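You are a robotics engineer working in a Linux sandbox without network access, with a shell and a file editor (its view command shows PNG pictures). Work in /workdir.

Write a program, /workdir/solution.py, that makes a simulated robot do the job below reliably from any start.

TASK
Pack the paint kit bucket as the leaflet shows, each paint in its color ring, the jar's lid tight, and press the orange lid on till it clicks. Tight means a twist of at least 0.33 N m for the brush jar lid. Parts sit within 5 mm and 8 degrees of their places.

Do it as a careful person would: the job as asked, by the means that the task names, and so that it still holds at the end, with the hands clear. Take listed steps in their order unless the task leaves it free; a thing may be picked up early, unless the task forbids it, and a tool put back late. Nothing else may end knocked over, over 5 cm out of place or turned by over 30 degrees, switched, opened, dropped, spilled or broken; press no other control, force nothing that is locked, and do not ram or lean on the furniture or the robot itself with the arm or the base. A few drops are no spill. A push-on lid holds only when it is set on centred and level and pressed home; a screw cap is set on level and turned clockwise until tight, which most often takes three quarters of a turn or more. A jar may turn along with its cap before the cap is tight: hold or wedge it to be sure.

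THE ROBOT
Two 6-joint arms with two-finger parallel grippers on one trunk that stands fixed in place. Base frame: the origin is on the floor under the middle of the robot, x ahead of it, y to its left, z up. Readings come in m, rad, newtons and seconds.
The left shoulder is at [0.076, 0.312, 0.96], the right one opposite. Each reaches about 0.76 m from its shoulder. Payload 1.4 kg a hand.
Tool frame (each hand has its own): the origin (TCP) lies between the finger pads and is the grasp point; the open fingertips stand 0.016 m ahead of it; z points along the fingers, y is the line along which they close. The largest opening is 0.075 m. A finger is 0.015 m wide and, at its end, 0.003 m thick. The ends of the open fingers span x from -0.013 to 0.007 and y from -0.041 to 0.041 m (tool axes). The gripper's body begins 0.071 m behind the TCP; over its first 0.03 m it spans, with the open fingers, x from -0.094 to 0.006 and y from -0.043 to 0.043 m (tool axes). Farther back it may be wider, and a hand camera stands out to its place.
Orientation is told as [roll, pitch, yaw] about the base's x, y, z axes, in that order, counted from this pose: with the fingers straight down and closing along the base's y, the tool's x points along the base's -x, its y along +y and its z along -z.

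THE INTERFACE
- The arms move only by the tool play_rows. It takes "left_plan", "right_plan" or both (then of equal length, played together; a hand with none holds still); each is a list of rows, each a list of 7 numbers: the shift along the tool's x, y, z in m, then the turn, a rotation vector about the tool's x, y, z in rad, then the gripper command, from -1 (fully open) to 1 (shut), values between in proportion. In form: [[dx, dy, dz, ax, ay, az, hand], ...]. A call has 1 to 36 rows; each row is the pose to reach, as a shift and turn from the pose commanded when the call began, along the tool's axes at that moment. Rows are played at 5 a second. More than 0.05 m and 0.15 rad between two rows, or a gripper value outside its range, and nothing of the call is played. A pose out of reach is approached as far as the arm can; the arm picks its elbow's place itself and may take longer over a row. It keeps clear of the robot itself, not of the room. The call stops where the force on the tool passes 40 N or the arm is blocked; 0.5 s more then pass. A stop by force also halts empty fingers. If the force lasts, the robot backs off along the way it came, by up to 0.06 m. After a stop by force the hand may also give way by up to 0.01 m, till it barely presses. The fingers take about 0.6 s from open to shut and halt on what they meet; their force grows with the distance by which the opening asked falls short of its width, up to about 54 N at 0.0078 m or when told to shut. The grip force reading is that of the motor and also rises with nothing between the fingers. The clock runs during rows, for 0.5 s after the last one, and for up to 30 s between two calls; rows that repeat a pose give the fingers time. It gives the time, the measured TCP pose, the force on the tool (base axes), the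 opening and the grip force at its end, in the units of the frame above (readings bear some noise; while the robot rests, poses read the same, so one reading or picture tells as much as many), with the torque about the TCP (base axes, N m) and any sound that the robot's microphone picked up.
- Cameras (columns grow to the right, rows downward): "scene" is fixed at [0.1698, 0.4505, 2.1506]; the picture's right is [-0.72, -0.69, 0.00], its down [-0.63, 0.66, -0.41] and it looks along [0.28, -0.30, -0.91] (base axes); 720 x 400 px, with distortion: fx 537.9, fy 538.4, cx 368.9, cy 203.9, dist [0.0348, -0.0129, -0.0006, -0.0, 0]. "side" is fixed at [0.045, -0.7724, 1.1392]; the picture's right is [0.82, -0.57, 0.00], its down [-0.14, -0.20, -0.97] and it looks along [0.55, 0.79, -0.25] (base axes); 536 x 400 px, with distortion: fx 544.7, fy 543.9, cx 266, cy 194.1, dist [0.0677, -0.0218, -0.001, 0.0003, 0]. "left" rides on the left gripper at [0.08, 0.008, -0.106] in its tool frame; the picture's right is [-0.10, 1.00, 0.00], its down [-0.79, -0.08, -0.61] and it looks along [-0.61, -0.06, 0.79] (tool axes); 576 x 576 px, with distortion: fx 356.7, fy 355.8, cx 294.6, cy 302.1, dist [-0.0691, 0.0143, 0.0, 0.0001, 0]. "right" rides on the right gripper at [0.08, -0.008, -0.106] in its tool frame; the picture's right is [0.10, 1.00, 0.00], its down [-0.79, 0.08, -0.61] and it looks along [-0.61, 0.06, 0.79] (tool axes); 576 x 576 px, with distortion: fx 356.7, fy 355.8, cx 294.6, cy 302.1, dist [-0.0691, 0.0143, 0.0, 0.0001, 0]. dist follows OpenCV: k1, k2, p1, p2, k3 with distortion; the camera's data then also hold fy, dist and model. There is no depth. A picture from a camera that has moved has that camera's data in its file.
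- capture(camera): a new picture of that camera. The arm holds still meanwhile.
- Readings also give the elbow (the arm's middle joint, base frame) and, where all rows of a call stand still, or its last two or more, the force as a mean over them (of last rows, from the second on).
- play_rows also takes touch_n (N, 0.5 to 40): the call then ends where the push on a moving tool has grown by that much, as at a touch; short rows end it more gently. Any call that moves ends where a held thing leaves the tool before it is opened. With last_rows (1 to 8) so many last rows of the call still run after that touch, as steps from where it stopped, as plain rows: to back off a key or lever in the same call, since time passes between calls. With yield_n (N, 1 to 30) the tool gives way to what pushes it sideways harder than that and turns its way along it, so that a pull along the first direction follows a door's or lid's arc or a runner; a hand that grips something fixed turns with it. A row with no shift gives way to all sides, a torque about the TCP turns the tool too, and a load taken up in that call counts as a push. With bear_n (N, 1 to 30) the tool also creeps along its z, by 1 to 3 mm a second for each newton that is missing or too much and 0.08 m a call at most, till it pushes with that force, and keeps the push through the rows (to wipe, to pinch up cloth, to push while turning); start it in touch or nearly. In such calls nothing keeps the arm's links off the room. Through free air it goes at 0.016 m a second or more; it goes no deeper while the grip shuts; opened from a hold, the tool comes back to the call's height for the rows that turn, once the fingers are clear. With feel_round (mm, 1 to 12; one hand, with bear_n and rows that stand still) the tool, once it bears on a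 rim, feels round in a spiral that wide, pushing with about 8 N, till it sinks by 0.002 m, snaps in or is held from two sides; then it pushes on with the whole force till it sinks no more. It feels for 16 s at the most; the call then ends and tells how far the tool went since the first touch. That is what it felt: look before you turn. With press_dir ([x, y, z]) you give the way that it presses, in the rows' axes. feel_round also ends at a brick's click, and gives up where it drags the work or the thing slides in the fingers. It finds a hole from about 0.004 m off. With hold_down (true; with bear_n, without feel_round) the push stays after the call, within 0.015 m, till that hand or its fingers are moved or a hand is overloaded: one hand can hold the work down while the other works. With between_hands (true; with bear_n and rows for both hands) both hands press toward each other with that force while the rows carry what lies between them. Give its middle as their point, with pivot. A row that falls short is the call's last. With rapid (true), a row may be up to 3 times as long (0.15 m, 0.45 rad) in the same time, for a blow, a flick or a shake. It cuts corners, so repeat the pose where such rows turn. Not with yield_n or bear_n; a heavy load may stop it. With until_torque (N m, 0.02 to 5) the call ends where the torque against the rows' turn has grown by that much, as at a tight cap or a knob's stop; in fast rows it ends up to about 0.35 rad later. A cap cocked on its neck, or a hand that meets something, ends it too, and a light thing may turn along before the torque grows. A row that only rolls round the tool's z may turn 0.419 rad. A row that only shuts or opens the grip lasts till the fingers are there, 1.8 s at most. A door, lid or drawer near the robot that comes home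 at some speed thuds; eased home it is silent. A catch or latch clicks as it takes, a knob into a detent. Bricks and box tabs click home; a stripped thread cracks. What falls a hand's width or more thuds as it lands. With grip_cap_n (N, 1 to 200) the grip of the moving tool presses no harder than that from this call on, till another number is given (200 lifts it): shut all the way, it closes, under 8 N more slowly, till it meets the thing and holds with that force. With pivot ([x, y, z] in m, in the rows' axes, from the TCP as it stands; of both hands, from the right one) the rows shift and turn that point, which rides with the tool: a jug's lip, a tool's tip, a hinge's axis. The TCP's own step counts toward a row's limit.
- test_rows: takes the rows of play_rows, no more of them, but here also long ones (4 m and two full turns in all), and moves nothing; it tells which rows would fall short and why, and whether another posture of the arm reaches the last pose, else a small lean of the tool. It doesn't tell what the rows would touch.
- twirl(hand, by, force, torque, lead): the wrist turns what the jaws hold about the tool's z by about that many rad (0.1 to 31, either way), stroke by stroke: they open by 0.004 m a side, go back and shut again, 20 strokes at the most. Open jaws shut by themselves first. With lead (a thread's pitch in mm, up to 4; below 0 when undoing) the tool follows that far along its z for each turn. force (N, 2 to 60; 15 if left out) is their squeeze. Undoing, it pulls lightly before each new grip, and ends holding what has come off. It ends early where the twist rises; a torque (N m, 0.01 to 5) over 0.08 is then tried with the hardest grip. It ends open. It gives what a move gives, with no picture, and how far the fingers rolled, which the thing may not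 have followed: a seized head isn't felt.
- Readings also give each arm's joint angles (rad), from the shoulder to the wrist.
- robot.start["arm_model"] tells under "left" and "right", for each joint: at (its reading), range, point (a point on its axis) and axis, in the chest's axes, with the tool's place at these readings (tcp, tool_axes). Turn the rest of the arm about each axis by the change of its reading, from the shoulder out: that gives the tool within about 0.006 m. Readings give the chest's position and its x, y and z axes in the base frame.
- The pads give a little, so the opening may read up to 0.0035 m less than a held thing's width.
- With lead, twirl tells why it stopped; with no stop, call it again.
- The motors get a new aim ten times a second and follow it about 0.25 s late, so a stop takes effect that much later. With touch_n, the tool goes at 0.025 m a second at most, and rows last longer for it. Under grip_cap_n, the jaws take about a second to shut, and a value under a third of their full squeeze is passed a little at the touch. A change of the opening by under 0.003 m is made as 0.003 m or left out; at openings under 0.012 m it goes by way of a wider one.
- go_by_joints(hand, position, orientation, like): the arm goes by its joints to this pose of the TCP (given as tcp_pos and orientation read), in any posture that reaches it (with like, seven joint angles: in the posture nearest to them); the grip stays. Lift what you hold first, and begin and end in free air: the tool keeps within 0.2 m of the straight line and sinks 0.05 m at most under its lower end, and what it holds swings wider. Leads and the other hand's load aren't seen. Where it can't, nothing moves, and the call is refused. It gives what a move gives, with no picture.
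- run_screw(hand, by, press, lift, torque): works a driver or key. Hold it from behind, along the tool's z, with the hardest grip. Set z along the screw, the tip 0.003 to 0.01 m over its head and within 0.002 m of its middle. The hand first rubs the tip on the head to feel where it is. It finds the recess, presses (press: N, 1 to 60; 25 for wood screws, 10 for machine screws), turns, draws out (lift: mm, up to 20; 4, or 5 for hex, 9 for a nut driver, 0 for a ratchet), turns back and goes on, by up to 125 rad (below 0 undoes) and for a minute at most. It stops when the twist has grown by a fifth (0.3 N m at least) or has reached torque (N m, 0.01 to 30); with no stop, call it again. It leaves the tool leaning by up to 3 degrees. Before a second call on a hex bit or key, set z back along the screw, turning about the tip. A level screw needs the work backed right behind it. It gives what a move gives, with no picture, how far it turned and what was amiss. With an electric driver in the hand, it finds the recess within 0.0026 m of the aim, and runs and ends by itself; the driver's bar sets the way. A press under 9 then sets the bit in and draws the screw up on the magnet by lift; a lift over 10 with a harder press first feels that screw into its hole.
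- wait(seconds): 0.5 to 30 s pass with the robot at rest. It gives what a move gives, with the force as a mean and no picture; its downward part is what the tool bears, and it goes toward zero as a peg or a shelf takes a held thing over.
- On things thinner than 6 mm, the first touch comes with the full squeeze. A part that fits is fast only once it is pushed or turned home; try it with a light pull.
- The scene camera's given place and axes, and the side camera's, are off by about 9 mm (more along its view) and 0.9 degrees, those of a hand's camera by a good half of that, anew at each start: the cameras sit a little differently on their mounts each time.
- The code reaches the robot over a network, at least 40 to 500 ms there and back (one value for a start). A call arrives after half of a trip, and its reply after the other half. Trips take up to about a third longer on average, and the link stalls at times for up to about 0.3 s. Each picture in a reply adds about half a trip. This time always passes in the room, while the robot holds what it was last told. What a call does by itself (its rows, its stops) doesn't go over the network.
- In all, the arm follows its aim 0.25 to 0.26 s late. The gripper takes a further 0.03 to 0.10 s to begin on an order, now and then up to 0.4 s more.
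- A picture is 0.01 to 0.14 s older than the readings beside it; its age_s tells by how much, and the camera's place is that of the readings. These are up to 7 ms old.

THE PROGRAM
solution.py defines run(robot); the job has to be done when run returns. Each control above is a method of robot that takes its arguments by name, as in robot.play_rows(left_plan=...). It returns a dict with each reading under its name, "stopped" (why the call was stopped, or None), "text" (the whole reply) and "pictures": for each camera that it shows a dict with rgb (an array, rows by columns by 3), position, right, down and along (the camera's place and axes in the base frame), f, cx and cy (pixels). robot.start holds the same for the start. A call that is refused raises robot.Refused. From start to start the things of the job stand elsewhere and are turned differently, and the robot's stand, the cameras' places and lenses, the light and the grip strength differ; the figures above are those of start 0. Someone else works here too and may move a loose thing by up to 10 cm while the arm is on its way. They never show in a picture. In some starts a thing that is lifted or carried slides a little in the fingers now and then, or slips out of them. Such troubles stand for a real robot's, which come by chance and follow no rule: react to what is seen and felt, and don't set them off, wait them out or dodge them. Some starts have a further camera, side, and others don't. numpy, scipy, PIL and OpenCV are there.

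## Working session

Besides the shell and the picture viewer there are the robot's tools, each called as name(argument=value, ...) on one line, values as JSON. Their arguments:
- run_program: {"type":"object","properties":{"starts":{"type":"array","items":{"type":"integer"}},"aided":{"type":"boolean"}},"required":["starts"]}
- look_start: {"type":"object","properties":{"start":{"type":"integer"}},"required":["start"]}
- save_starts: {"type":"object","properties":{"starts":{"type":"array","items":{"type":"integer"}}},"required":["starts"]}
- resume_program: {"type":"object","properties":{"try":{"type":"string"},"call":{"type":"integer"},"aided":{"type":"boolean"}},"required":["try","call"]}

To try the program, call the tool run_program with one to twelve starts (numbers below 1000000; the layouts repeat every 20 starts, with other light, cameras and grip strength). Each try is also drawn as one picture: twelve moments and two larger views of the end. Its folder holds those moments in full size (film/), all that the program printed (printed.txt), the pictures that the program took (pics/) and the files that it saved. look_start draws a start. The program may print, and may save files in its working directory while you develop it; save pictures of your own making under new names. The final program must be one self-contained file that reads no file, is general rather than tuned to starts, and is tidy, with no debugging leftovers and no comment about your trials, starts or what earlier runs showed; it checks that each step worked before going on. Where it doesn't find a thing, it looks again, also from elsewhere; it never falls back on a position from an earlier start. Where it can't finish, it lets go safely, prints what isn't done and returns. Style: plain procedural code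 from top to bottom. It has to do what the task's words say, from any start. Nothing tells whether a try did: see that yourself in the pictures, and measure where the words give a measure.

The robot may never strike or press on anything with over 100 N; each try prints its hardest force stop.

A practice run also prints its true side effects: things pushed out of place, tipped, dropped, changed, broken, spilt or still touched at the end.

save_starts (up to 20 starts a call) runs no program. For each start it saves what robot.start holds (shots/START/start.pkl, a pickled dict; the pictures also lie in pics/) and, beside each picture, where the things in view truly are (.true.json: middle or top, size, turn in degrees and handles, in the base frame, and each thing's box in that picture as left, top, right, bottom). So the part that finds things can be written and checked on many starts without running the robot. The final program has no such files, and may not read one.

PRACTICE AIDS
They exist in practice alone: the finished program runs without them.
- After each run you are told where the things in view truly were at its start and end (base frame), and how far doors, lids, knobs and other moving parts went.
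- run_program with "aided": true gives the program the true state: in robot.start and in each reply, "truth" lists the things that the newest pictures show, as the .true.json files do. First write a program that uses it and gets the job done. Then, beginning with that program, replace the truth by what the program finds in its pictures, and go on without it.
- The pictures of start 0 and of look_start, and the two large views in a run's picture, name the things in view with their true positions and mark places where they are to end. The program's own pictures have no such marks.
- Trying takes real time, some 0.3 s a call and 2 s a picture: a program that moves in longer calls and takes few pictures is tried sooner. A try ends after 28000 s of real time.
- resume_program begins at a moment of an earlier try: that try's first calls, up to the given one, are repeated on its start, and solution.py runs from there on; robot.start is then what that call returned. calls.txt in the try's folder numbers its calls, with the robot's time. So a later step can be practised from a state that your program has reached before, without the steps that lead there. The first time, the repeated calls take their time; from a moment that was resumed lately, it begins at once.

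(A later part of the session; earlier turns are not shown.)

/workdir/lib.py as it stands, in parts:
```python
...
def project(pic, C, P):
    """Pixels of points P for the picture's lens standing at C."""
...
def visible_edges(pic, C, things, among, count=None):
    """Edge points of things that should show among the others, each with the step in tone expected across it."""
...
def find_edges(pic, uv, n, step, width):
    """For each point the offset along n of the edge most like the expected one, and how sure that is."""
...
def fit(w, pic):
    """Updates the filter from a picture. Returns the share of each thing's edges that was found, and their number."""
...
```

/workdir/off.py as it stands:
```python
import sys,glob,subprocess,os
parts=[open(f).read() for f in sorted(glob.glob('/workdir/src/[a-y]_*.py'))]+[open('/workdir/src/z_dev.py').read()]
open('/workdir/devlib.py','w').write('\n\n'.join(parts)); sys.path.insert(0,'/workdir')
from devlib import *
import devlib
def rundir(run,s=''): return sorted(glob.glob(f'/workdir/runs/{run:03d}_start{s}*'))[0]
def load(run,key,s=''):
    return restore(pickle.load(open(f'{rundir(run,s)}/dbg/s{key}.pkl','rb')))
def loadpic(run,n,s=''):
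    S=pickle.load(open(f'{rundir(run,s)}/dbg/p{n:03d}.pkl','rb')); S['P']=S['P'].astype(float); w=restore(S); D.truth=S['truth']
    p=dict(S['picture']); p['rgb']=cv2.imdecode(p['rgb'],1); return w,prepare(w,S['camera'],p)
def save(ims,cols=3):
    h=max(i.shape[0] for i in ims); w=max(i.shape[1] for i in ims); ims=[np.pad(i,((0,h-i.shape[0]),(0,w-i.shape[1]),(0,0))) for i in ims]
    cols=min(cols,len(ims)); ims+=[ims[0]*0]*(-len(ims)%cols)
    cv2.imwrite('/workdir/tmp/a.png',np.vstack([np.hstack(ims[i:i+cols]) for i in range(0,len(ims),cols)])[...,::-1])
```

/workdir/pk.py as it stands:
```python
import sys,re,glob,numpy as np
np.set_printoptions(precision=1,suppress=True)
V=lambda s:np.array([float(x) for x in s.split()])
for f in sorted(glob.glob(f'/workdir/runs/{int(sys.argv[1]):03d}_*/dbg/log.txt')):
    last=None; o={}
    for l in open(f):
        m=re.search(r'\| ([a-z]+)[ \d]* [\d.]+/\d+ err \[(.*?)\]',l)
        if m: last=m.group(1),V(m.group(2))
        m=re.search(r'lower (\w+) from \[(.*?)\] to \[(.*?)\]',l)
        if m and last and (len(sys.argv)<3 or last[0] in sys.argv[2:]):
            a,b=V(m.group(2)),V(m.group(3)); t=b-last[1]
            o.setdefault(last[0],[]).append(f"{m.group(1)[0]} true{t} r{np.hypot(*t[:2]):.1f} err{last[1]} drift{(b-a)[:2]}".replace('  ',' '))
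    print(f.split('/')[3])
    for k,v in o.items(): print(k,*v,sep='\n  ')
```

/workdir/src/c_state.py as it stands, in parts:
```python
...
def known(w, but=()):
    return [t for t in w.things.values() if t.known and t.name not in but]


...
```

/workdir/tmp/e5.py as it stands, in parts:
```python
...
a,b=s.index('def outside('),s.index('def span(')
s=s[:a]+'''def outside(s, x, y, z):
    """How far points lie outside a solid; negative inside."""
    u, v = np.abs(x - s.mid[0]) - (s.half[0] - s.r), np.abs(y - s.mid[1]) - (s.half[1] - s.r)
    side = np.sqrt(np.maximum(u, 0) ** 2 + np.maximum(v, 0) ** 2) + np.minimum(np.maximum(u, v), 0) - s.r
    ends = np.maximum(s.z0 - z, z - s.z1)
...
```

```bash
cd /workdir; python pk.py 36 jar | awk '/036_/{n=0} {n++} n<=16' | cut -c1-110; ./lg 36 5 | sed -n '/STEP 15/,$p' | head -40 | cut -c1-170
```

```text
036_start10
jar
  T true[2.9 0. 1.5] r2.9 err[-2.4 -3.3 0. ] drift[ 0.3 -2.7]
036_start5
jar
  F true[ 0.9 3.9 22.5] r4.0 err[-1.2 -4. -0.4] drift[-1.1 0.4]
  F true[ 1.1 3.7 23.8] r3.9 err[-1. -4.6 -1. ] drift[ 0.2 -1.5]
  F true[-3.1 4.4 22.7] r5.4 err[-1.5 -4.3 -1.2] drift[-2. -0.1]
  F true[ 2.  6.8 23.9] r7.1 err[-1.7 -5.3 -1.2] drift[ 0.5 -0.9]
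  F true[ 3.2 5.8 23.7] r6.6 err[-2. -5.4 -1.3] drift[-1.4 0.4]
  F true[ 1.6 1.7 22.8] r2.3 err[-1.9 -5.2 -1.4] drift[-1.2 -1. ]
  F true[-0.9 6.5 23.1] r6.6 err[-2.4 -6.3 -1.2] drift[-0.5 -2.2]
  F true[ 8.1 7.6 23.6] r11.1 err[-3.1 -7.1 -1.2] drift[ 1.7 -2.2]
  F true[ 5.1 1.8 23.4] r5.4 err[-2.4 -7.3 -1.1] drift[ 0.4 -2.8]
  F true[ 0.5 2.4 22.8] r2.5 err[-3.3 -6.8 -1.1] drift[ 0.1 -0.4]
  F true[ 3.4 4.9 21.9] r6.0 err[-2.9 -6. -0.7] drift[-0.2 -1. ]
  F true[ 3.5 6.1 23.6] r7.0 err[-3.3 -6.9 -1.7] drift[ 1.1 -0.7]
  F true[ 0.  7. 22.1] r7.0 err[-3. -7.8 -1.3] drift[-1.4 -0.6]
  F true[ 5.2 5.9 22.7] r7.9 err[-3.4 -7.9 -0.9] drift[ 2.7 -4.1]
036_start6
jar
  F true[ 0.7 -0.4 18.9] r0.8 err[-0. -2.1 0.2] drift[ 0.6 -3.6]
  F true[-1.9 3. 21.5] r3.6 err[ 0.4 -2.4 0.3] drift[-1.2 0.1]
  T true[-0.7 1.3 -0.3] r1.5 err[-0.3 -2.9 0.4] drift[ 1.4 -2.4]
  T true[ 0.1 -0.7 8.3] r0.7 err[1.1 0.8 0.7] drift[ 1.4 -0.3]
036_start7
jar
  F true[ 2.7 1.3 23.1] r3.0 err[-0. -2.6 -0.1] drift[ 2.8 -2.4]
  T true[-0.5 1.2 -0.2] r1.3 err[-0.6 -3.1 0.2] drift[-0.7 -0.9]
036_start8
jar
  F true[ 1.5 3.5 23.5] r3.8 err[-1.4 -3. -0.5] drift[-0.3 0. ]
  F true[ 2.7 1.4 23.8] r3.0 err[-1.2 -3.7 -1.1] drift[ 1.9 -1.8]
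  F true[ 0.  3.2 23.3] r3.2 err[-2. -4.9 -0.7] drift[ 0.4 -1. ]
  F true[ 2.8 5. 22.9] r5.7 err[-2.5 -4.3 -0.5] drift[ 1.2 -1.4]
  F true[ 7.  2.1 23.3] r7.3 err[-2.6 -4.4 -0.5] drift[ 1. -1.8]
  T true[ 2.5 0.6 -0.4] r2.6 err[-3.1 -5. -0.3] drift[ 0.1 -1.4]
036_start9
jar
  F true[ 2.5 2.5 22.2] r3.5 err[-0.9 -4.3 -0.3] drift[ 1.2 -0.9]
  F true[ 0.7 4.8 23.6] r4.9 err[-0.9 -5.4 -0.9] drift[-0.5 -0.7]
  F true[-0.2 3.8 22. ] r3.8 err[-1. -5.3 -0.3] drift[ 1.4 -1.6]
  F true[ 1.8 6.8 23.2] r7.0 err[-1.3 -5.4 -0.4] drift[ 0.4 -1.4]
  F true[ 3.1 5.8 22.5] r6.6 err[-1.4 -5.1 -0.5] drift[-0.8 0.8]
  F true[ 3.7 0.4 22.8] r3.7 err[-1.8 -6. -0.9] drift[-0.3 -1.3]
  F true[-1.5 7.7 22.7] r7.8 err[-2. -5.9 -0.7] drift[ 2.9 -4. ]
  F true[ 3.4 8.8 21.9] r9.4 err[-1.8 -6.4 -0.5] drift[-1.5 -1. ]
  F true[ 3.5 4. 22.2] r5.3 err[-2.1 -6.5 -0.6] drift[-1.7 0.7]
  F true[-1.3 2.8 21.8] r3.1 err[-1.8 -6.3 -1. ] drift[ 0.7 -0.8]
  F true[ 2.9 5.8 21.5] r6.5 err[-1.6 -5.6 -0.9] drift[0.8 0.3]
  F true[ 3.5 3.5 21.5] r4.9 err[-2.4 -6.4 -0.3] drift[ 1.2 -2. ]
  F true[-2.6 6.4 21.4] r6.9 err[-1.8 -5.9 -0.7] drift[-1.6 0.8]
  F true[ 2.5 8.5 21.3] r8.9 err[-1.6 -6.8 -0.6] drift[ 0.4 -0.8]
[198] == STEP 15 pack jar real 575
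[198] take jar at [539.1 187. 0.5] left merit 4.8 lean 30 bearing 3
[202] look 52 l all 0.66 | jar 0.43/113 err [16. -1.6 -4.5] tilt 0.0/0
[205] look 53 l all 0.66 | jar 0.58/85 err [16.1 -1.5 -4.2] tilt 0.0/0
[206] look 54 l all 0.66 | jar 0.61/84 err [16.2 -1.5 -4.2] tilt 0.0/0
[207] look 55 l all 0.64 | jar 0.57/84 err [16.2 -1.5 -4.2] tilt 0.0/0
[208] shut 38.0
[208] take -> True
[208] set jar w 38.0 on caddy [423.5 -104.8 7.3]
[212] look 56 l all 0.75 low:caddy0.3/56,jar0.4/79 | jar 0.39/79 err [-0.3 -2.5 0.2] rel tilt 6.2/6
[214] look 57 l all 0.60 | jar 0.41/95 err [-1.9 -2.8 -0.2] rel tilt 0.6/1
[218] look 58 l all 0.54 low:jar0.3/96 | jar 0.31/96 err [-1.7 -3. -0.3] rel tilt 0.4/1
[221] look 59 l all 0.55 low:jar0.3/96 | jar 0.30/96 err [-1.2 -4. -0.4] rel tilt 0.3/0
[222] lower False from [0.8 -0.5 31.7] to [-0.3 -0.1 22.1] drop 6 Fz 0.4->9.5
[225] look 60 l all 0.51 low:jar0.3/95 | jar 0.28/95 err [-1.8 -4.6 -1. ] rel tilt 0.3/1
[229] look 61 l all 0.57 low:jar0.4/95 | jar 0.36/95 err [-1. -4.6 -1. ] rel tilt 0.5/1
[230] lower False from [-0.1 0.6 33. ] to [0.1 -0.9 22.8] drop 6 Fz 1.3->8.5
[233] look 62 l all 0.54 low:jar0.3/95 | jar 0.29/95 err [-2. -4.4 -0.7] rel tilt 0.6/1
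[237] look 63 l all 0.53 low:jar0.3/96 | jar 0.31/96 err [-1.9 -4.3 -1. ] rel tilt 0.8/2
[241] look 64 l all 0.55 low:jar0.3/96 | jar 0.31/96 err [-1.5 -4.3 -1.2] rel tilt 0.1/1
[242] lower False from [-2.6 0.2 29.7] to [-4.6 0.1 21.5] drop 6 Fz 0.9->7.6
[245] look 65 l all 0.54 low:jar0.4/97 | jar 0.38/97 err [-2.3 -4.1 -0.5] rel tilt 1.2/2
[249] look 66 l all 0.50 low:jar0.3/97 | jar 0.32/97 err [-1.9 -5.2 -1.2] rel tilt 0.6/2
[253] look 67 l all 0.53 low:jar0.3/97 | jar 0.33/97 err [-1.7 -5.3 -1.2] rel tilt 0.3/1
[254] lower False from [-0.2 2.4 30.8] to [0.3 1.5 22.7] drop 6 Fz 1.5->6.5
[257] look 68 l all 0.54 low:jar0.4/97 | jar 0.39/97 err [-1.8 -4.9 -1. ] rel tilt 1.2/1
[259] look 69 l all 0.55 low:jar0.4/91 | jar 0.35/91 err [-2. -5.4 -1.3] rel tilt 0.4/1
[260] lower False from [2.6 -0. 33.7] to [1.2 0.4 22.4] drop 6 Fz 1.6->9.9
[263] look 70 l all 0.51 low:jar0.4/97 | jar 0.35/97 err [-2.1 -4.6 -1.4] rel tilt 1.3/2
[267] look 71 l all 0.57 low:jar0.4/97 | jar 0.35/97 err [-1.9 -5.2 -1.4] rel tilt 0.5/1
[268] lower False from [0.9 -2.5 33.6] to [-0.3 -3.5 21.4] drop 6 Fz 0.7->9.2
[271] look 72 l all 0.51 low:jar0.4/97 | jar 0.36/97 err [-2.6 -6.4 -1.4] rel tilt 0.4/1
[275] look 73 l all 0.53 | jar 0.44/98 err [-2.6 -6.9 -1.8] rel tilt 1.5/2
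[278] look 74 l all 0.53 | jar 0.42/98 err [-2.4 -6.3 -1.2] rel tilt 0.1/1
[279] lower False from [-2.8 2.4 31.7] to [-3.3 0.2 21.9] drop 6 Fz 0.6->8.5
[282] look 75 l all 0.53 | jar 0.49/98 err [-2.5 -6.7 -1.4] rel tilt 1.1/1
[286] look 76 l all 0.51 | jar 0.47/85 err [-3.2 -6.9 -1.5] rel tilt 0.4/2
[290] look 77 l all 0.58 | jar 0.49/88 err [-3.1 -7.1 -0.7] rel tilt 0.5/1
[294] look 78 l all 0.53 | jar 0.43/92 err [-3.1 -7.1 -1.2] rel tilt 0.2/2
[298] lower False from [3.3 2.7 30.6] to [5. 0.5 22.4] drop 6 Fz 1.2->1.9
```

```bash
cd /workdir; cat m.py; python m.py 36 s=start5 54 59 77
```

```text
import sys,glob,cv2,numpy as np
# usage: m.py run n1 n2 ... [crop=x0,y0,x1,y1] [k=scale] [raw]
run=glob.glob(f'/workdir/runs/{int(sys.argv[1]):03d}_*'+''.join(a[2:] for a in sys.argv if a.startswith('s=')))[0]; crop=None;k=None;ims=[];cols=3
for a in sys.argv[2:]:
    if a.startswith('crop='): crop=[int(v) for v in a[5:].split(',')]
    if a.startswith('k='): k=float(a[2:])
    if a.startswith('c='): cols=int(a[2:])
for a in sys.argv[2:]:
    if a.isdigit():
        if 'raw' in sys.argv:
            import pickle; sys.path.insert(0,'/workdir'); im=cv2.imdecode(pickle.load(open(f'{run}/dbg/p{int(a):03d}.pkl','rb'))['picture']['rgb'],1)[...,::-1].copy()
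        else: im=cv2.imread(f'{run}/dbg/p{int(a):03d}.jpg')
        if crop: im=im[crop[1]:crop[3],crop[0]:crop[2]]
        elif im.shape[0]==576: im=im[:500]
        im=cv2.resize(im,None,fx=k or .8,fy=k or .8,interpolation=cv2.INTER_AREA if (k or .8)<1 else cv2.INTER_CUBIC); cv2.putText(im,a,(4,16),0,.5,(0,255,255),1); ims.append(im)
h=max(i.shape[0] for i in ims); w=max(i.shape[1] for i in ims); ims=[np.pad(i,((0,h-i.shape[0]),(0,w-i.shape[1]),(0,0))) for i in ims]
cols=min(cols,len(ims)); ims+=[ims[0]*0]*(-len(ims)%cols)
cv2.imwrite('/workdir/tmp/a.png',np.vstack([np.hstack(ims[i:i+cols]) for i in range(0,len(ims),cols)]))
```

View /workdir/tmp/a.png

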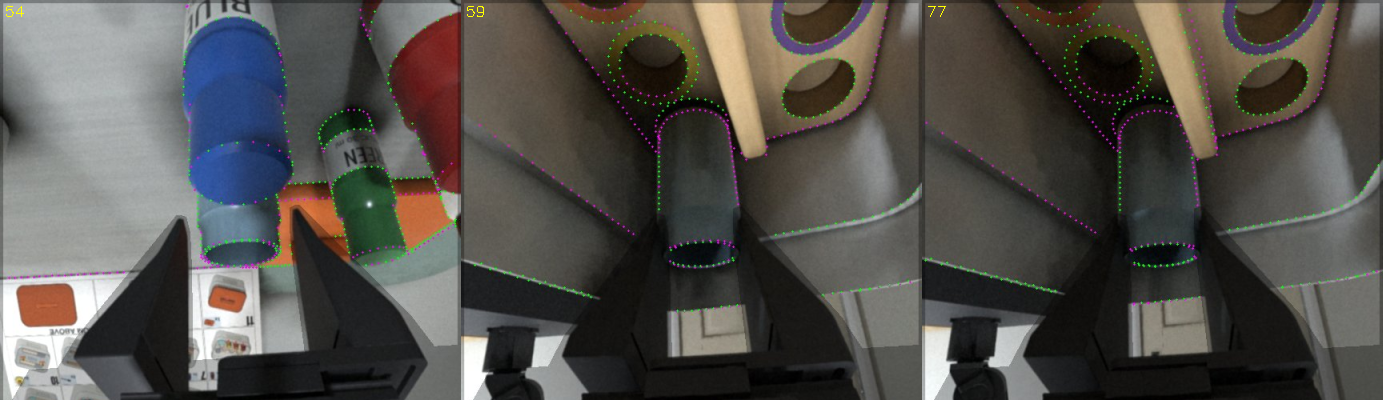

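```bash
cd /workdir; cat > z.py <<'E'
# z.py run start n1 n2.. [crop=] [k=] [g=gain] [pre] [raw]: refit and draw at high zoom
from off import *
import sys
a=sys.argv; run,st=int(a[1]),a[2]; crop=(0,0,576,420); k=1.2; g=1.0; cols=2
for s in a:
    if s.startswith('crop='): crop=[int(v) for v in s[5:].split(',')]
    if s.startswith('k='): k=float(s[2:])
    if s.startswith('g='): g=float(s[2:])
    if s.startswith('c='): cols=int(s[2:])
ims=[]
for n in [int(s) for s in a[3:] if s.isdigit()]:
    w,pic=loadpic(run,n,st)
    if 'pre' not in a: S=fit(w,pic); print(n,{x:f'{v[0]:.2f}/{v[1]}' for x,v in S.items()}.__repr__().replace("'",'').replace('np.str_',''))
    T=known(w); E=visible_edges(pic,pic.C,T,T); uv=project(pic,pic.C,E.P); off,sure=find_edges(pic,uv,E.n,E.step,2)
    im=cv2.resize((255*np.clip(pic.image/255,0,1)**(1/g)).astype('u1'),None,fx=k,fy=k,interpolation=cv2.INTER_CUBIC)
    if 'raw' not in a:
        for u,o,s in zip(uv,off,sure): cv2.circle(im,tuple(int(round(v)) for v in (u+.5)*k-.5),1,(0,255,0) if s>.3 and abs(o)<1.2 else (255,0,255),-1)
    im=im[int(crop[1]*k):int(crop[3]*k),int(crop[0]*k):int(crop[2]*k)].copy(); cv2.putText(im,str(n),(4,16),0,.5,(255,255,0),1); ims.append(im)
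save(ims,cols)
E
python z.py 36 5 56 59 crop=100,0,576,360 k=1.7 g=1.8
```

```text
56 {(brush 1): 0.96/56, (brush 2): 0.00/8, (bucket): 0.82/143, (caddy): 0.29/56, (cap): 0.94/36, (dauber 2): 0.93/30, (jar): 0.39/79, (mat): 0.95/12, (tray): 0.98/111}
59 {(bucket): 0.74/85, (caddy): 0.59/198, (jar): 0.30/96}
```

View /workdir/tmp/a.png

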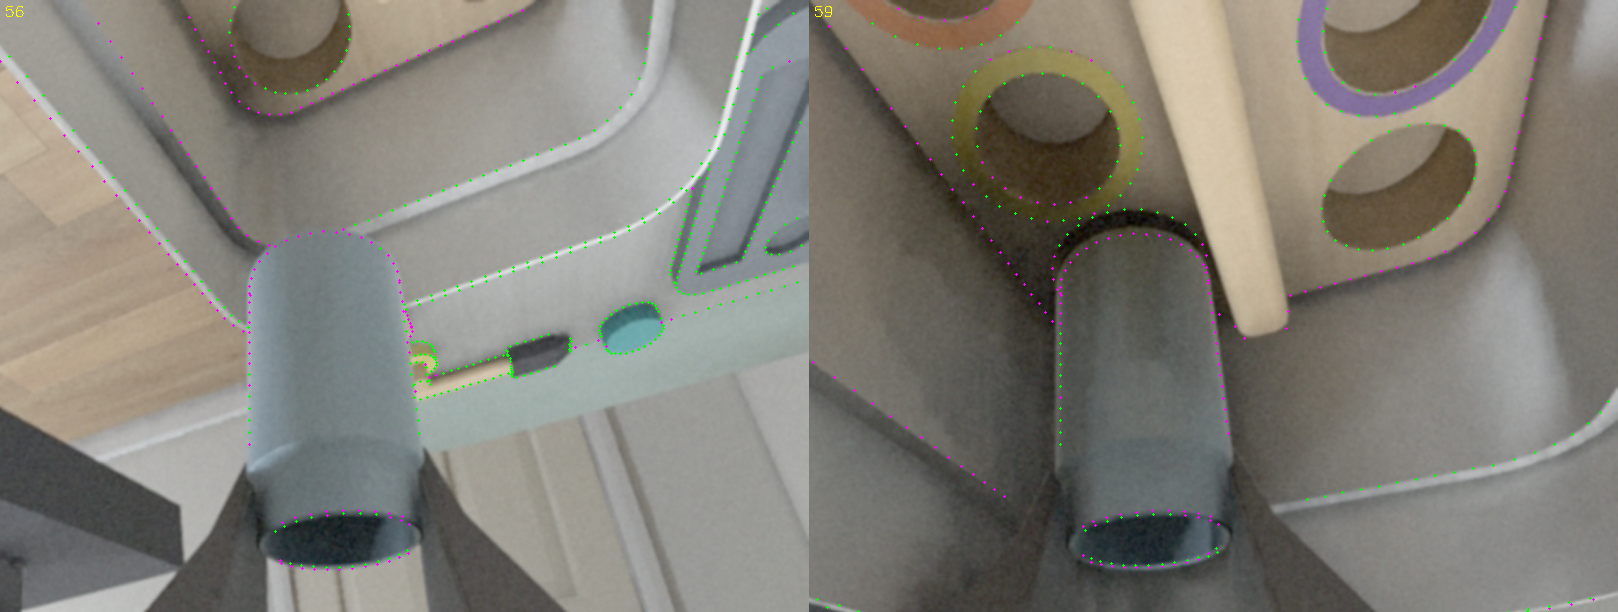

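```bash
cd /workdir; python pk.py 36 cap tray brush | awk '/^[a-z0]/{n=0} {n++} n<=7' | cut -c1-90; python - <<'E'
import pickle
S=pickle.load(open('/workdir/runs/036_start5/dbg/p059.pkl','rb')); t=S['truth']; t=t['things'] if isinstance(t,dict) else t
for e in t[:3]: print(e)
E
```

```text
036_start10
brush
  T true[-7.4 5.7 -0.4] r9.3 err[ 4.6 -4.6 0.1] drift[-2.2 0.8]
  T true[-5.2 0.7 0.5] r5.2 err[ 7.3 -2.5 -0.6] drift[ 1.1 -1.8]
  T true[ 1.2 -0.1 1. ] r1.2 err[-0.5 0.4 0.1] drift[0.3 0.7]
  T true[-115.  101.5  38. ] r153.4 err[ 116.3 -101.2 -40.6] drift[1.6 0.8]
cap
  T true[-5.8 5.4 1.5] r7.9 err[ 7.4 -5.3 -1.7] drift[ 1.2 -0.3]
  T true[-0.1 -0.8 1. ] r0.8 err[-0.  1.4 0.6] drift[0.4 0.1]
  F true[ 2.6 0.4 19.8] r2.6 err[-0.4 0.2 0.6] drift[2.5 0.6]
  T true[ 2.2 -1.1 7.2] r2.5 err[-0.  0.6 1.8] drift[ 2.5 -0.7]
tray
  F true[-10.4  2.6 38.5] r10.7 err[12.9 -2.3 -2.5] drift[1.9 0.2]
  F true[-12.7  2.  37.5] r12.9 err[12. -2.9 -2.1] drift[-0.1 -0.3]
  F true[-13.2  3.9 37. ] r13.8 err[12. -3.1 -1.3] drift[1.3 0.6]
  F true[-10.6  4.7 38.4] r11.6 err[12.1 -3.1 -2.5] drift[2. 1.3]
  F true[-4.3 6.3 38.1] r7.6 err[12.1 -2.1 -1.8] drift[7.4 3.9]
  T true[-12.2  2.5  2.9] r12.5 err[11.9 -1.7 -2.4] drift[1.7 1.5]
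036_start5
brush
  T true[-4.9 4.8 1.3] r6.9 err[ 5.2 -5.4 0.1] drift[-1. -1.1]
  T true[-6.4 2.  4.3] r6.7 err[ 7.4 -3.1 -3.1] drift[-0.1 -0.2]
  T true[ 2.5 -0.1 1. ] r2.5 err[-0.6 -0.1 -0.2] drift[1.7 0.1]
  T true[-1.2 -1.3 0.6] r1.8 err[0.4 0.9 0.4] drift[-0.2 0. ]
cap
  T true[-8.2 6.8 5.9] r10.7 err[ 7.8 -6.2 -5.9] drift[ 0.2 -0.3]
  F true[-0.6 -0.2 9. ] r0.6 err[1.3 1.2 0.5] drift[1.5 0.9]
  F true[-3.3 -2.3 8.6] r4.0 err[0.7 1.3 0.1] drift[-2.2 -1.4]
  F true[-2.7 -7.4 8.3] r7.9 err[ 1.4 2.4 -0.6] drift[-2.5 -7.5]
  F true[ 0.9 -0.2 9.5] r0.9 err[ 1.3 0.6 -0.6] drift[0.1 0.7]
  F true[-2.8 -4.3 8.5] r5.1 err[0.3 0.7 0.5] drift[-2.6 -1.4]
tray
  F true[-13.  4.3 42.6] r13.7 err[16.2 -1.2 -7. ] drift[3.5 3.3]
  F true[-12.5  5.1 41.4] r13.5 err[16.9 -1.3 -5.7] drift[4. 3.]
  F true[-16.8  3.4 41.8] r17.1 err[15.9 -1.6 -5.9] drift[2.6 1.2]
  F true[-10.5  7.  42.2] r12.6 err[16.5 -1.5 -6. ] drift[6.1 3.9]
  F true[-11.9 -0.3 40.6] r11.9 err[15.5 -0.5 -5.7] drift[ 1.7 -0.5]
  F true[-14. -2. 41.] r14.1 err[16.1 -0.5 -5.6] drift[1.6 0. ]
036_start6
brush
  T true[-11.6 -2.1  6.6] r11.8 err[11.1 1.3 -5.4] drift[ 2.1 -0.9]
  T true[-8.5 0.9 4.5] r8.5 err[10.6 -1.3 -3. ] drift[ 1.7 -0.4]
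  F true[-3.1 0.4 15.1] r3.1 err[ 0.6 -1.3 -1.4] drift[-1.5 -0.3]
  F true[-2.3 0.5 16.6] r2.4 err[ 0.9 -0.5 -1.7] drift[-0.8 0.8]
  F true[-3.6 0.9 15.4] r3.7 err[ 0.6 -0.1 -2.3] drift[-0.1 0.2]
  F true[-1.7 2. 14.8] r2.6 err[ 0.5 0.2 -2.8] drift[-0.2 0.4]
cap
  T true[-10.3  0.6  5. ] r10.3 err[ 9.3 0.4 -5.2] drift[ 0. -0.3]
  F true[-5.4 1.9 14. ] r5.7 err[ 8.2 -0.5 -4.2] drift[1.9 1.2]
  F true[-5.  2.6 13.4] r5.6 err[ 9.7 -0.4 -4.1] drift[4.4 2.1]
  F true[-6.2 4.8 13. ] r7.8 err[ 9.9 -0.5 -3.9] drift[3.2 2.3]
  T true[-0.1 0.5 5.1] r0.5 err[10.  1.2 -4. ] drift[7.6 3.4]
  T true[-12.3  2.6  7.6] r12.6 err[11.4 0.4 -2.8] drift[-0.3 2.9]
tray
  F true[-8.4 4.6 42. ] r9.6 err[12.7 -2.7 -6.4] drift[3.8 2.3]
  T true[-11.5  2.1  6.1] r11.7 err[12.2 -2.2 -5.7] drift[ 1.5 -0.2]
036_start7
brush
  T true[-5.  3.8 5.2] r6.3 err[ 5.6 -4.4 -4.9] drift[ 2.1 -0.7]
  T true[-4.6 3.7 2.4] r5.9 err[ 4.6 -5.7 -0.4] drift[-0.1 -0.6]
cap
  T true[-8.9 4.7 4.2] r10.1 err[ 8. -5.2 -5.2] drift[ 0.2 -0.7]
  T true[-5.  5.3 4.9] r7.3 err[ 7.4 -5. -5.5] drift[1.6 0.1]
  T true[-0.4 0.  0. ] r0.4 err[0.7 0.5 0.5] drift[0.8 1.1]
036_start8
brush
  T true[0.7 1.6 4.3] r1.7 err[-0.3 -1.3 -2.9] drift[ 0.2 -1.1]
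  T true[-4.5 -1.8 2.7] r4.8 err[ 2.7 1.6 -3.1] drift[-1.6 -0.4]
  T true[ 0. -0.5 1.2] r0.5 err[ 0.5 0.7 -0.8] drift[1. 0.3]
cap
  T true[-1.  1.3 2. ] r1.6 err[ 2.9 -1.2 -2.8] drift[0. 0.1]
  T true[-0.1 -0.9 0. ] r0.9 err[ 1.9 1.3 -0.3] drift[1.3 0.4]
  T true[ 0.8 -0.1 8.9] r0.8 err[0.7 0.6 0.4] drift[0.4 0.3]
tray
  T true[-8.3 -1.  4.9] r8.4 err[ 8.3 1.7 -4. ] drift[-0.1 1. ]
036_start9
brush
  T true[-2.6 -3.9 0.2] r4.7 err[2.3 4.6 0.3] drift[-0.8 0.3]
  T true[-2.8 -5.5 1. ] r6.2 err[ 1.  5. -1.1] drift[ 0.7 -0.2]
cap
  T true[-3.7 -4.5 1.3] r5.8 err[ 4.3 5.8 -2. ] drift[ 0.6 -0.1]
{'name': 'paint caddy', 'centre': [0.451, -0.033, 0.795], 'size': [0.192, 0.132, 0.084], 'yaw': -89.0, 'tilt': 0, 'foot_top_z': [0.753, 0.837]}
{'name': 'travel paint', 'centre': [0.455, 0.253, 0.79], 'size': [0.03, 0.03, 0.082], 'yaw': -16.0, 'tilt': 0, 'foot_top_z': [0.749, 0.831]}
{'name': 'travel paint', 'centre': [0.525, 0.385, 0.79], 'size': [0.03, 0.03, 0.082], 'yaw': 95.0, 'tilt': 0, 'foot_top_z': [0.749, 0.831]}
```

```bash
cd /workdir; ./lg 36 5 | sed -n '/STEP 16/,/STEP 17/p' | grep -v "look" | head -36 | cut -c1-150;  ./lg 36 5 | sed -n '/STEP 16/,/STEP 17/p' | sed -n 8,22p | cut -c1-150
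```

```text
[1162] == STEP 16 pack cap real 2768
[1162] take cap at [587.7 -431.3 -0. ] right merit 4.1 lean 10 bearing -120
[1182] shut 43.9
[1182] take -> True
[1182] set cap w 43.9 on jar [426.9 -113.6 73.7]
[1198] lower False from [-0.8 0.1 16.5] to [0.7 1. 9.5] drop 0 Fz 0.3->5.6
[1202] lower False from [-0.4 0.4 18.1] to [-2.6 -1. 8.7] drop 0 Fz -2.2->5.5
[1213] lower False from [1.2 2.5 17.4] to [-1.3 -5. 7.7] drop 0 Fz 1.4->5.9
[1223] lower False from [2.1 -0.3 17.4] to [2.2 0.4 8.9] drop 0 Fz 0.9->9.1
[1231] lower False from [0.1 -2.2 17.5] to [-2.5 -3.6 9. ] drop 0 Fz 0.6->8.1
[1248] lower False from [-2.3 1.1 17.4] to [-1.3 0.6 8.3] drop 0 Fz 0.2->8.9
[1255] lower False from [3.7 2.3 15. ] to [2.7 2. 9.1] drop 0 Fz 0.8->6.9
[1265] lower False from [2. -2.7 17.3] to [2.1 -2.7 8.8] drop 0 Fz -0.6->9.9
[1280] lower False from [-3.2 -2.3 16.7] to [-3.8 -2.7 9.2] drop 0 Fz -0.2->7.7
[1292] lower False from [-3.1 3.2 14.2] to [-3.9 2.2 8.6] drop 0 Fz 0.1->4.9
[1296] set_down -> False
[1296] set cap w 43.9 on jar [425.9 -114.8 73.5]
[1309] lower False from [-0.8 0.4 16.4] to [-0.5 0.4 9.6] drop 0 Fz 0.7->8.0
[1313] lower False from [-0.6 -0.2 17.2] to [-2.6 -1.5 9.2] drop 0 Fz -0.8->6.6
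[1325] lower False from [1.2 2. 17.1] to [2.3 3.2 9.4] drop 0 Fz 1.2->5.5
[1332] lower False from [2.4 -0. 18.3] to [2.2 0.8 8.7] drop 0 Fz 1.0->6.3
[1339] lower False from [-0.9 -2.7 16.9] to [0.4 -1.8 9.1] drop 0 Fz 0.2->8.2
[1349] lower False from [-2.4 0.5 15. ] to [-2.7 0.1 9.1] drop 0 Fz -0.1->8.5
[1361] lower False from [3.7 2.3 16.2] to [3.9 2.6 9.2] drop 0 Fz 0.9->3.6
[1371] lower False from [2.1 -3.6 17.4] to [3.2 -3.1 8.8] drop 0 Fz 1.3->8.6
[1387] lower False from [-3.6 -2.3 15.9] to [-4.8 -3.1 9.4] drop 0 Fz 0.2->7.9
[1394] lower False from [-2.7 4.2 17. ] to [-2.2 3.7 9.7] drop 0 Fz 0.7->5.8
[1398] set_down -> False
[1398] set cap w 43.9 on jar [425.6 -115.5 73.3]
[1411] lower True from [-0.5 0.3 16.4] to [0.6 0.8 0.8] drop 0 Fz 1.5->6.0
[1415] set_down -> True
[1431] shut 43.6
[1439] shut 44.9
[1446] shut 43.9
[1453] shut 43.9
[1461] shut 43.9
[1182] take -> True
[1182] set cap w 43.9 on jar [426.9 -113.6 73.7]
[1187] look 290 r all 0.67 low:jar0.3/53 | cap 0.55/40 err [0.7 1.5 2.5] rel tilt 5.3/6
[1189] look 291 r all 0.65 | cap 0.63/41 err [1.2 1.6 1.3] rel tilt 0.5/1
[1193] look 292 r all 0.66 | cap 0.63/41 err [0.9 1.9 0.5] rel tilt 0.3/1
[1197] look 293 r all 0.67 | cap 0.62/40 err [1.3 1.2 0.5] rel tilt 0.4/1
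[1198] lower False from [-0.8 0.1 16.5] to [0.7 1. 9.5] drop 0 Fz 0.3->5.6
[1201] look 294 r all 0.66 | cap 0.60/40 err [0.7 1.3 0.1] rel tilt 1.1/1
[1202] lower False from [-0.4 0.4 18.1] to [-2.6 -1. 8.7] drop 0 Fz -2.2->5.5
[1205] look 295 r all 0.65 | cap 0.65/40 err [1.1 2.1 0.7] rel tilt 0.4/1
[1209] look 296 r all 0.64 | cap 0.62/40 err [0.5 1.8 0. ] rel tilt 0.3/0
[1212] look 297 r all 0.68 low:jar0.4/16 | cap 0.65/40 err [1.4 2.4 -0.6] rel tilt 0.6/0
[1213] lower False from [1.2 2.5 17.4] to [-1.3 -5. 7.7] drop 0 Fz 1.4->5.9
[1216] look 298 r all 0.71 | cap 0.63/35 err [0.9 1.2 0.3] rel tilt 2.3/2
[1220] look 299 r all 0.67 | cap 0.65/40 err [1.3 1.1 0. ] rel tilt 0.7/1
```

```bash
cd /workdir; ./lg 36 10 | sed -n '/STEP 24/,/STEP 25/p' | cut -c1-130 | head -42;  ./lg 36 5 | sed -n '/STEP 24/,/STEP 25/p' | cut -c1-130 | head -22
```

```text
[575] == STEP 24 pack tray real 1367
[575] take tray at [687.2 -301. 0.1] right merit 5.2 lean 37 bearing -1
[579] look 147 r all 0.92 | tray 0.92/354 err [10.9 -4.2 -4. ] tilt 0.0/0
[583] look 148 r all 0.87 | tray 0.87/288 err [10.9 -4. -4.1] tilt 0.0/0
[587] look 149 r all 0.89 | tray 0.89/287 err [10. -3.1 -4.1] tilt 0.0/0
[591] look 150 r all 0.86 | tray 0.86/286 err [9.6 -3.7 -4.2] tilt 0.0/0
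[594] shut 55.4
[594] take -> True
[594] set tray w 55.4 on bucket [459.3 -41.6 98.9]
[598] look 151 r all 0.57 low:orange0.1/17,varnish0.1/49 | tray 0.73/286 err [12.7 -2.6 -1.9] tilt 0.7/1
[601] look 152 r all 0.59 low:caddy0.1/38 | tray 0.73/288 err [12.9 -2.3 -2.5] tilt 0.2/0
[602] lower False from [0.6 0.1 44.9] to [2.5 0.3 36. ] drop 0 Fz 0.7->4.0
[605] look 153 r all 0.64 | tray 0.71/286 err [11.4 -1.9 -1.5] tilt 0.4/1
[608] look 154 r all 0.55 low:bucket0.2/65,caddy0.1/34 | tray 0.71/282 err [12. -2.9 -2.1] tilt 0.3/0
[609] lower False from [-0.6 -0.6 44.3] to [-0.7 -0.9 35.4] drop 0 Fz -0.6->7.0
[612] look 155 r all 0.65 low:bucket0.3/61 | tray 0.73/286 err [11.8 -3.2 -1.3] tilt 1.7/2
[616] look 156 r all 0.60 low:bucket0.3/62,caddy0.0/16 | tray 0.72/283 err [12. -3.1 -1.3] tilt 0.3/0
[617] lower False from [-2.5 0.2 42.1] to [-1.2 0.8 35.7] drop 0 Fz -1.2->5.9
[620] look 157 r all 0.59 low:bucket0.0/59 | tray 0.71/284 err [11.9 -2.7 -1. ] tilt 1.8/2
[622] set_down -> False
[622] hunt bucket
[627] look 158 l all 0.72 | tray 0.73/15 err [9.2 0.8 -0.3] tilt 39.3/39
[628] look 159 l all 0.72 | tray 0.73/15 err [9. 0.8 -0.3] tilt 39.1/39
[628] hunt -> None
[628] set tray w 55.3 on bucket [460.6 -40.6 98.9]
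[632] look 160 r all 0.54 low:orange0.0/16,red0.2/18,yellow0.1/16 | tray 0.69/281 err [12.2 -2.4 -2.2] tilt 0.4/0
[635] look 161 r all 0.58 low:bucket0.4/63,green0.2/16,varnish0.3/19 | tray 0.70/283 err [11.8 -3. -2.5] tilt 0.2/0
[639] look 162 r all 0.57 low:bucket0.4/63,caddy0.1/19,green0.2/18,varnish0.3/21 | tray 0.70/282 err [11.9 -3.1 -2.4] tilt 0.1/0
[641] look 163 r all 0.58 low:caddy0.1/23,green0.2/18,varnish0.3/24 | tray 0.70/283 err [12.1 -3.1 -2.5] tilt 0.3/0
[642] lower False from [-0.5 0.3 44. ] to [1.5 1.6 35.9] drop 0 Fz -0.2->4.3
[645] look 164 r all 0.70 | tray 0.73/284 err [12.5 -2. -1.2] tilt 0.3/0
[648] look 165 r all 0.57 low:bucket0.4/64,caddy0.0/18,varnish0.3/19 | tray 0.71/285 err [12.6 -2.5 -2.4] tilt 0.4/0
[652] look 166 r all 0.57 low:caddy0.1/26,green0.3/19,varnish0.4/26 | tray 0.71/281 err [12.1 -2.1 -1.8] tilt 0.1/0
[653] lower False from [0.4 0.3 44.7] to [7.8 4.2 36.3] drop 0 Fz -0.9->4.9
[656] look 167 r all 0.58 low:bucket0.4/55,green0.0/17,varnish0.0/18 | tray 0.71/283 err [11.8 -1.6 -2. ] tilt 1.1/1
[660] look 168 r all 0.57 low:bucket0.4/63,caddy0.0/19,varnish0.3/21 | tray 0.71/283 err [12.7 -3. -2. ] tilt 0.2/0
[663] look 169 r all 0.64 | tray 0.57/238 err [11.9 -1.7 -2.4] tilt 0.3/0
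[664] lower True from [-2. -0.7 43.5] to [-0.3 0.8 0.5] drop 0 Fz -1.3->2.7
[668] look 170 r all 0.70 | tray 0.62/281 err [12. -2.1 -2.2] tilt 0.1/0
[668] set_down -> True
[668] == STEP 25 pack brush 1 real 1600
[1765] == STEP 24 pack tray real 4366
[1765] take tray at [687.8 -300.2 -0.2] right merit 5.2 lean 37 bearing -1
[1769] look 432 r all 0.83 | tray 0.85/293 err [14.5 -2.9 -8. ] tilt 0.0/0
[1774] look 433 r all 0.84 | tray 0.85/219 err [14.5 -2.9 -8.1] tilt 0.0/0
[1778] look 434 r all 0.55 | tray 0.54/209 err [8.9 -4.6 -8.1] tilt 0.0/0
[1779] shut 55.4
[1779] take -> True
[1779] set tray w 55.4 on bucket [459.5 -56.6 98.8]
[1782] look 435 r all 0.73 | tray 0.76/213 err [15.9 -1.3 -6.6] tilt 1.2/1
[1785] look 436 r all 0.72 | tray 0.77/214 err [15.9 -0.6 -7. ] tilt 0.3/0
[1789] look 437 r all 0.71 | tray 0.75/214 err [16.2 -1.2 -7. ] tilt 0.8/1
[1790] lower False from [-0.3 -0.2 43.4] to [3.2 3.1 35.6] drop 0 Fz 0.3->1.1
[1793] look 438 r all 0.75 | tray 0.79/216 err [15.7 -0.3 -5.4] tilt 1.1/1
[1796] look 439 r all 0.73 | tray 0.76/214 err [16.9 -1.3 -5.7] tilt 0.2/0
[1797] lower False from [0.4 0.8 44.8] to [4.4 3.8 35.7] drop 0 Fz 0.2->6.8
[1800] look 440 r all 0.75 | tray 0.78/216 err [15.6 -1.1 -5.6] tilt 1.2/1
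[1804] look 441 r all 0.72 | tray 0.77/216 err [15.9 -1.6 -5.9] tilt 0.4/0
[1805] lower False from [-3.5 0.6 42.5] to [-0.9 1.8 35.9] drop 0 Fz 0.0->7.8
[1808] look 442 r all 0.70 | tray 0.76/219 err [16.1 -1. -5.5] tilt 0.7/0
[1812] look 443 r all 0.71 | tray 0.74/215 err [16.5 -1.5 -6. ] tilt 0.4/0
[1813] lower False from [-0.1 1.6 44.4] to [6. 5.5 36.2] drop 0 Fz -1.1->4.3
[1816] look 444 r all 0.71 | tray 0.75/217 err [16. -1.1 -5.3] tilt 1.3/1
```

```bash
cd /workdir; python z.py 36 10 152 156 crop=0,0,576,440 k=1.35 g=1.5; cp tmp/a.png tmp/b.png; python z.py 36 5 437 439 crop=0,0,576,440 k=1.35 g=1.5; python -c "
import cv2,numpy as np
cv2.imwrite('/workdir/tmp/a.png',np.vstack([cv2.imread('/workdir/tmp/b.png'),cv2.imread('/workdir/tmp/a.png')]))"
```

```text
152 {(bucket): 0.42/65, (caddy): 0.08/38, (cap): 0.50/12, (green): 0.45/11, (lid): 0.83/6, (mat): 0.00/1, (orange): 0.56/9, (red): 0.20/10, (tray): 0.73/288, (varnish): 0.56/16, (yellow): 0.00/8}
156 {(bucket): 0.32/62, (caddy): 0.00/16, (cap): 0.33/6, (green): 0.33/6, (lid): 0.86/7, (mat): 0.00/1, (orange): 0.00/5, (red): 0.00/4, (tray): 0.72/283, (varnish): 0.78/9, (yellow): 0.00/4}
437 {(bucket): 0.00/1, (orange): 0.33/3, (red): 0.11/9, (tray): 0.75/214}
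439 {(orange): 0.00/3, (red): 0.20/10, (tray): 0.76/214}
```

View /workdir/tmp/a.png

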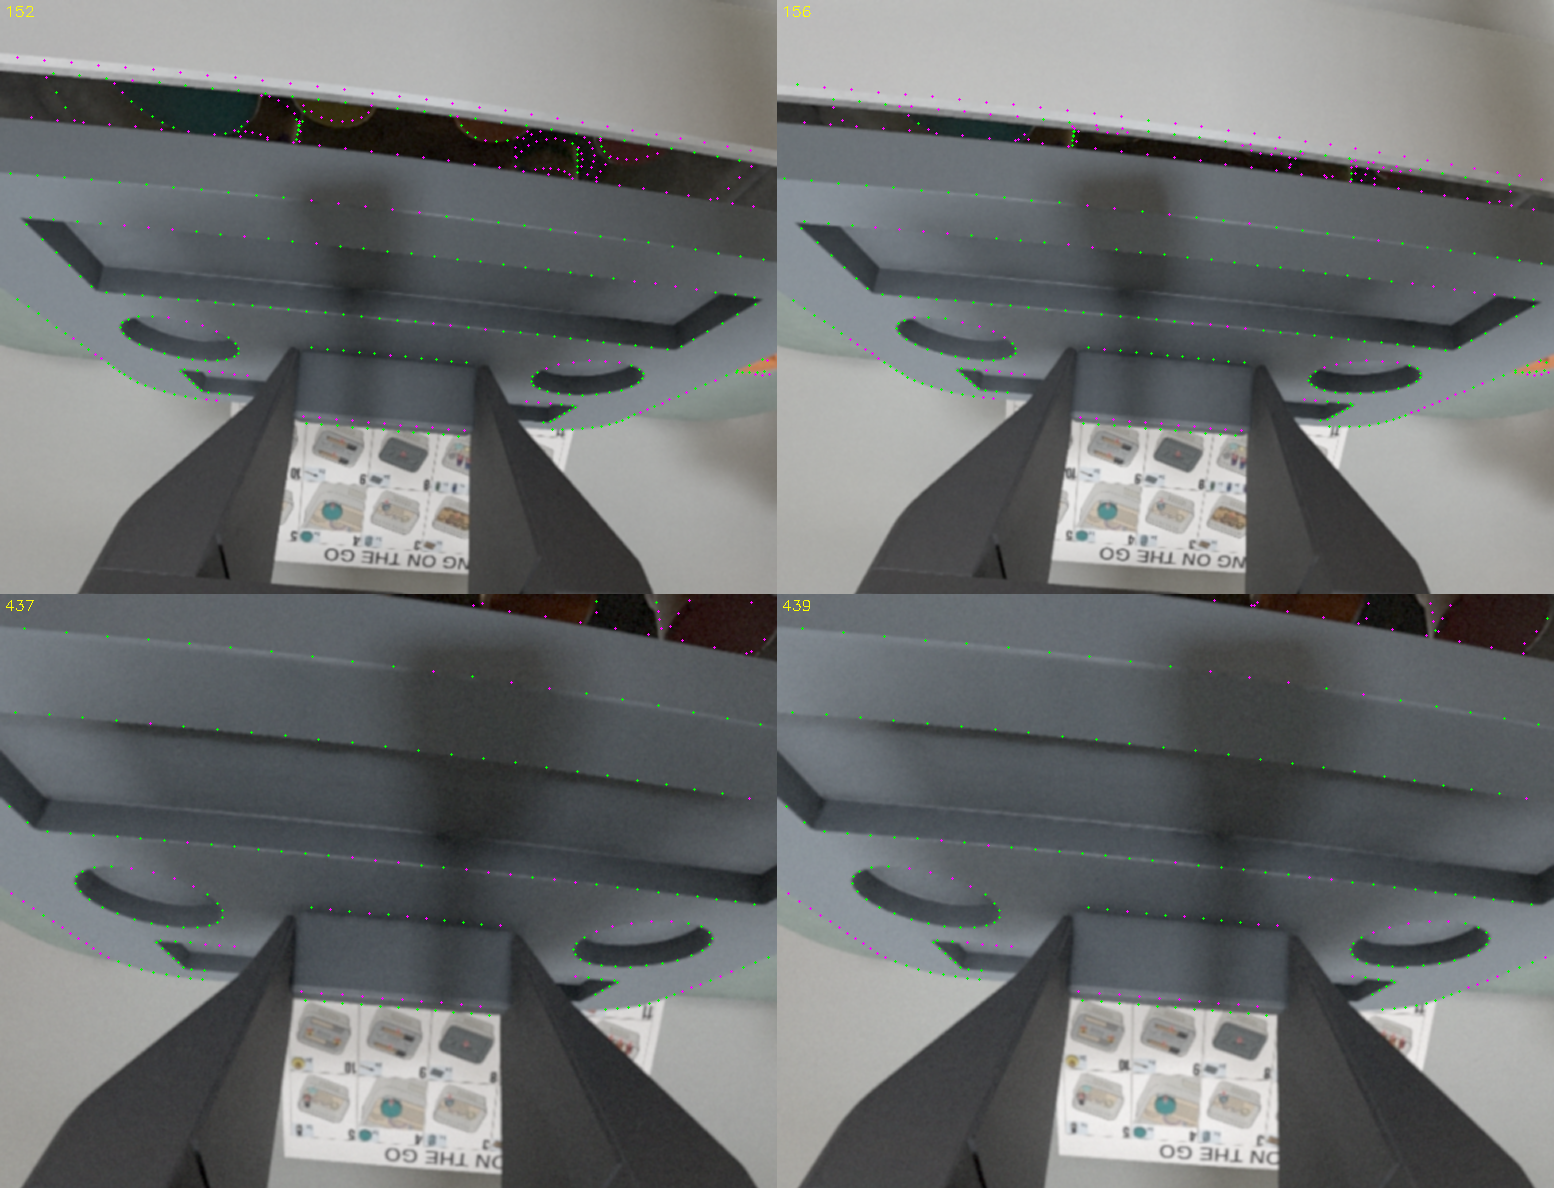

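```bash
cd /workdir; ./lg 36 8 | sed -n '/STEP 26/,$p' | cut -c1-150 | head -24;  ./lg 36 10 | sed -n '/STEP 26/,$p' | cut -c1-150 | head -24; ./lg 36 5 | sed -n '/STEP 1 /,/STEP 2 /p' | cut -c1-150 | head -14
```

```text
[651] == STEP 26 pack brush 2 real 1579
[651] take brush 2 at [409.4 -238.6 0. ] right merit 4.2 lean 0 bearing 89
[655] look 161 r all 0.00 low:brush 20.0/68 | brush 2 0.00/68 err [6.8 1.8 -3.8] tilt 0.0/0
[655] take -> False
[655] hunt brush 2
[658] look 162 r all 0.20 low:brush 10.0/72,brush 20.0/88,bucket0.1/141,dauber 20.0/42,tray0.0/216 | brush 2 0.02/88 err [6.9 2. -3.7] tilt 0.0/0
[658] locate -> []
[661] look 163 r all 0.10 low:brush 20.0/46,dauber 10.2/33,dauber 20.0/72 | brush 2 0.00/46 err [6.9 2. -3.7] tilt 0.0/0
[661] locate -> []
[664] look 164 r all 0.13 low:brush 10.0/86,bucket0.1/240,lid0.0/94,tray0.0/290 | brush 2 0.00/6 err [7. 2. -3.7] tilt 0.0/0
[664] locate -> []
[668] look 165 l all 0.73 | brush 2 0.00/0 err [7. 2.2 -3.7] tilt 0.0/0
[668] locate -> []
[670] look 166 l all 0.52 low:brush 10.1/45,tray0.1/245 | brush 2 0.00/0 err [7.1 2.2 -3.7] tilt 0.0/0
[670] locate -> []
[672] look 167 s all 0.55 low:brush 10.0/59,tray0.1/190 | brush 2 0.80/49 err [6.9 2.1 -3.8] tilt 0.0/0
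[672] locate -> ['brush 2']
[672] hunt -> None
[672] take brush 2 at [409.3 -238.4 0. ] right merit 4.2 lean 0 bearing 89
[675] look 168 r all 0.02 low:brush 20.0/84 | brush 2 0.02/84 err [6.9 2.1 -3.8] tilt 0.0/0
[675] take -> False
[675] hunt brush 2
[679] look 169 r all 0.22 low:brush 10.0/65,brush 20.0/90,bucket0.2/141,dauber 20.0/58,tray0.0/211 | brush 2 0.03/90 err [6.9 2.1 -3.8] tilt 0.0/0
[679] locate -> []
[693] == STEP 26 pack brush 2 real 1654
[693] take brush 2 at [417.5 -263. 0.1] right merit 4.2 lean 0 bearing 90
[697] look 178 r all 0.02 low:brush 20.0/94 | brush 2 0.02/94 err [9.8 0.7 -2.4] tilt 0.0/0
[697] take -> False
[697] hunt brush 2
[700] look 179 r all 0.28 low:brush 10.0/61,brush 20.0/91,bucket0.3/143,tray0.0/194 | brush 2 0.00/91 err [10. 1. -2.3] tilt 0.0/0
[700] locate -> ['brush 2']
[701] look 180 r all 0.34 low:brush 10.0/61,brush 20.4/43,bucket0.3/143,tray0.0/194 | brush 2 0.40/43 err [133. 55.8 -3.2] tilt 0.0/0
[701] hunt -> None
[701] take brush 2 at [540.6 -208. 0. ] right merit 5.6 lean 8 bearing 5
[704] look 181 r all 0.00 low:brush 20.0/87 | brush 2 0.00/87 err [-6. 3.8 -3.2] tilt 0.0/180
[704] take -> False
[704] hunt brush 2
[708] look 182 r all 0.33 low:brush 10.0/84,brush 20.0/82,tray0.1/194 | brush 2 0.00/82 err [-6. 3.7 -3.3] tilt 0.0/180
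[708] locate -> ['brush 2']
[709] look 183 r all 0.43 low:brush 10.0/85,tray0.1/194 | brush 2 0.63/98 err [12.5 -3.2 -3.4] tilt 0.0/180
[709] hunt -> None
[709] take brush 2 at [559.3 -215. -0. ] right merit 4.0 lean 8 bearing 6
[712] look 184 r all 0.72 | brush 2 0.76/103 err [12.2 -3.3 -3.4] tilt 0.0/180
[715] look 185 r all 0.71 | brush 2 0.71/98 err [12.3 -3.3 -3.4] tilt 0.0/180
[719] look 186 r all 0.70 | brush 2 0.70/97 err [12.2 -3.2 -3.3] tilt 0.0/180
[722] shut 14.6
[722] take -> True
[722] set brush 2 w 14.6 on tray [415.8 -41.5 101.7]
[32] == STEP 1 clea brush 2 real 231
[32] take brush 2 at [510.3 -11.6 -0.1] right merit 5.1 lean 21 bearing 90
[36] look 11 r all 0.69 | brush 2 0.70/82 err [10.7 -2.1 -1.3] tilt 0.0/0
[39] look 12 r all 0.63 | brush 2 0.58/95 err [10.8 -2.2 -2.6] tilt 0.0/0
[43] look 13 r all 0.67 | brush 2 0.59/95 err [10.8 -2.2 -2.8] tilt 0.0/0
[47] look 14 r all 0.64 | brush 2 0.55/95 err [10.7 -2.2 -2.8] tilt 0.0/0
[51] ! play_rows {} stopped in row 1 (right hand): the force on the tool passed its limit at 40 N (the readings are from after the stop); the commande
[51] shut 24.8
[53] take -> False
[53] take brush 2 at [510. -12.1 -0.2] right merit 5.1 lean 21 bearing 91
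[55] look 15 r all 0.71 | brush 2 0.77/90 err [11. -1.9 -2.8] tilt 0.0/0
[58] look 16 r all 0.67 | brush 2 0.61/95 err [11.1 -1.9 -3.2] tilt 0.0/0
[62] look 17 r all 0.70 | brush 2 0.63/93 err [11.1 -1.9 -3.3] tilt 0.0/0
[66] look 18 r all 0.67 | brush 2 0.60/92 err [11.1 -1.9 -3.4] tilt 0.0/0
```

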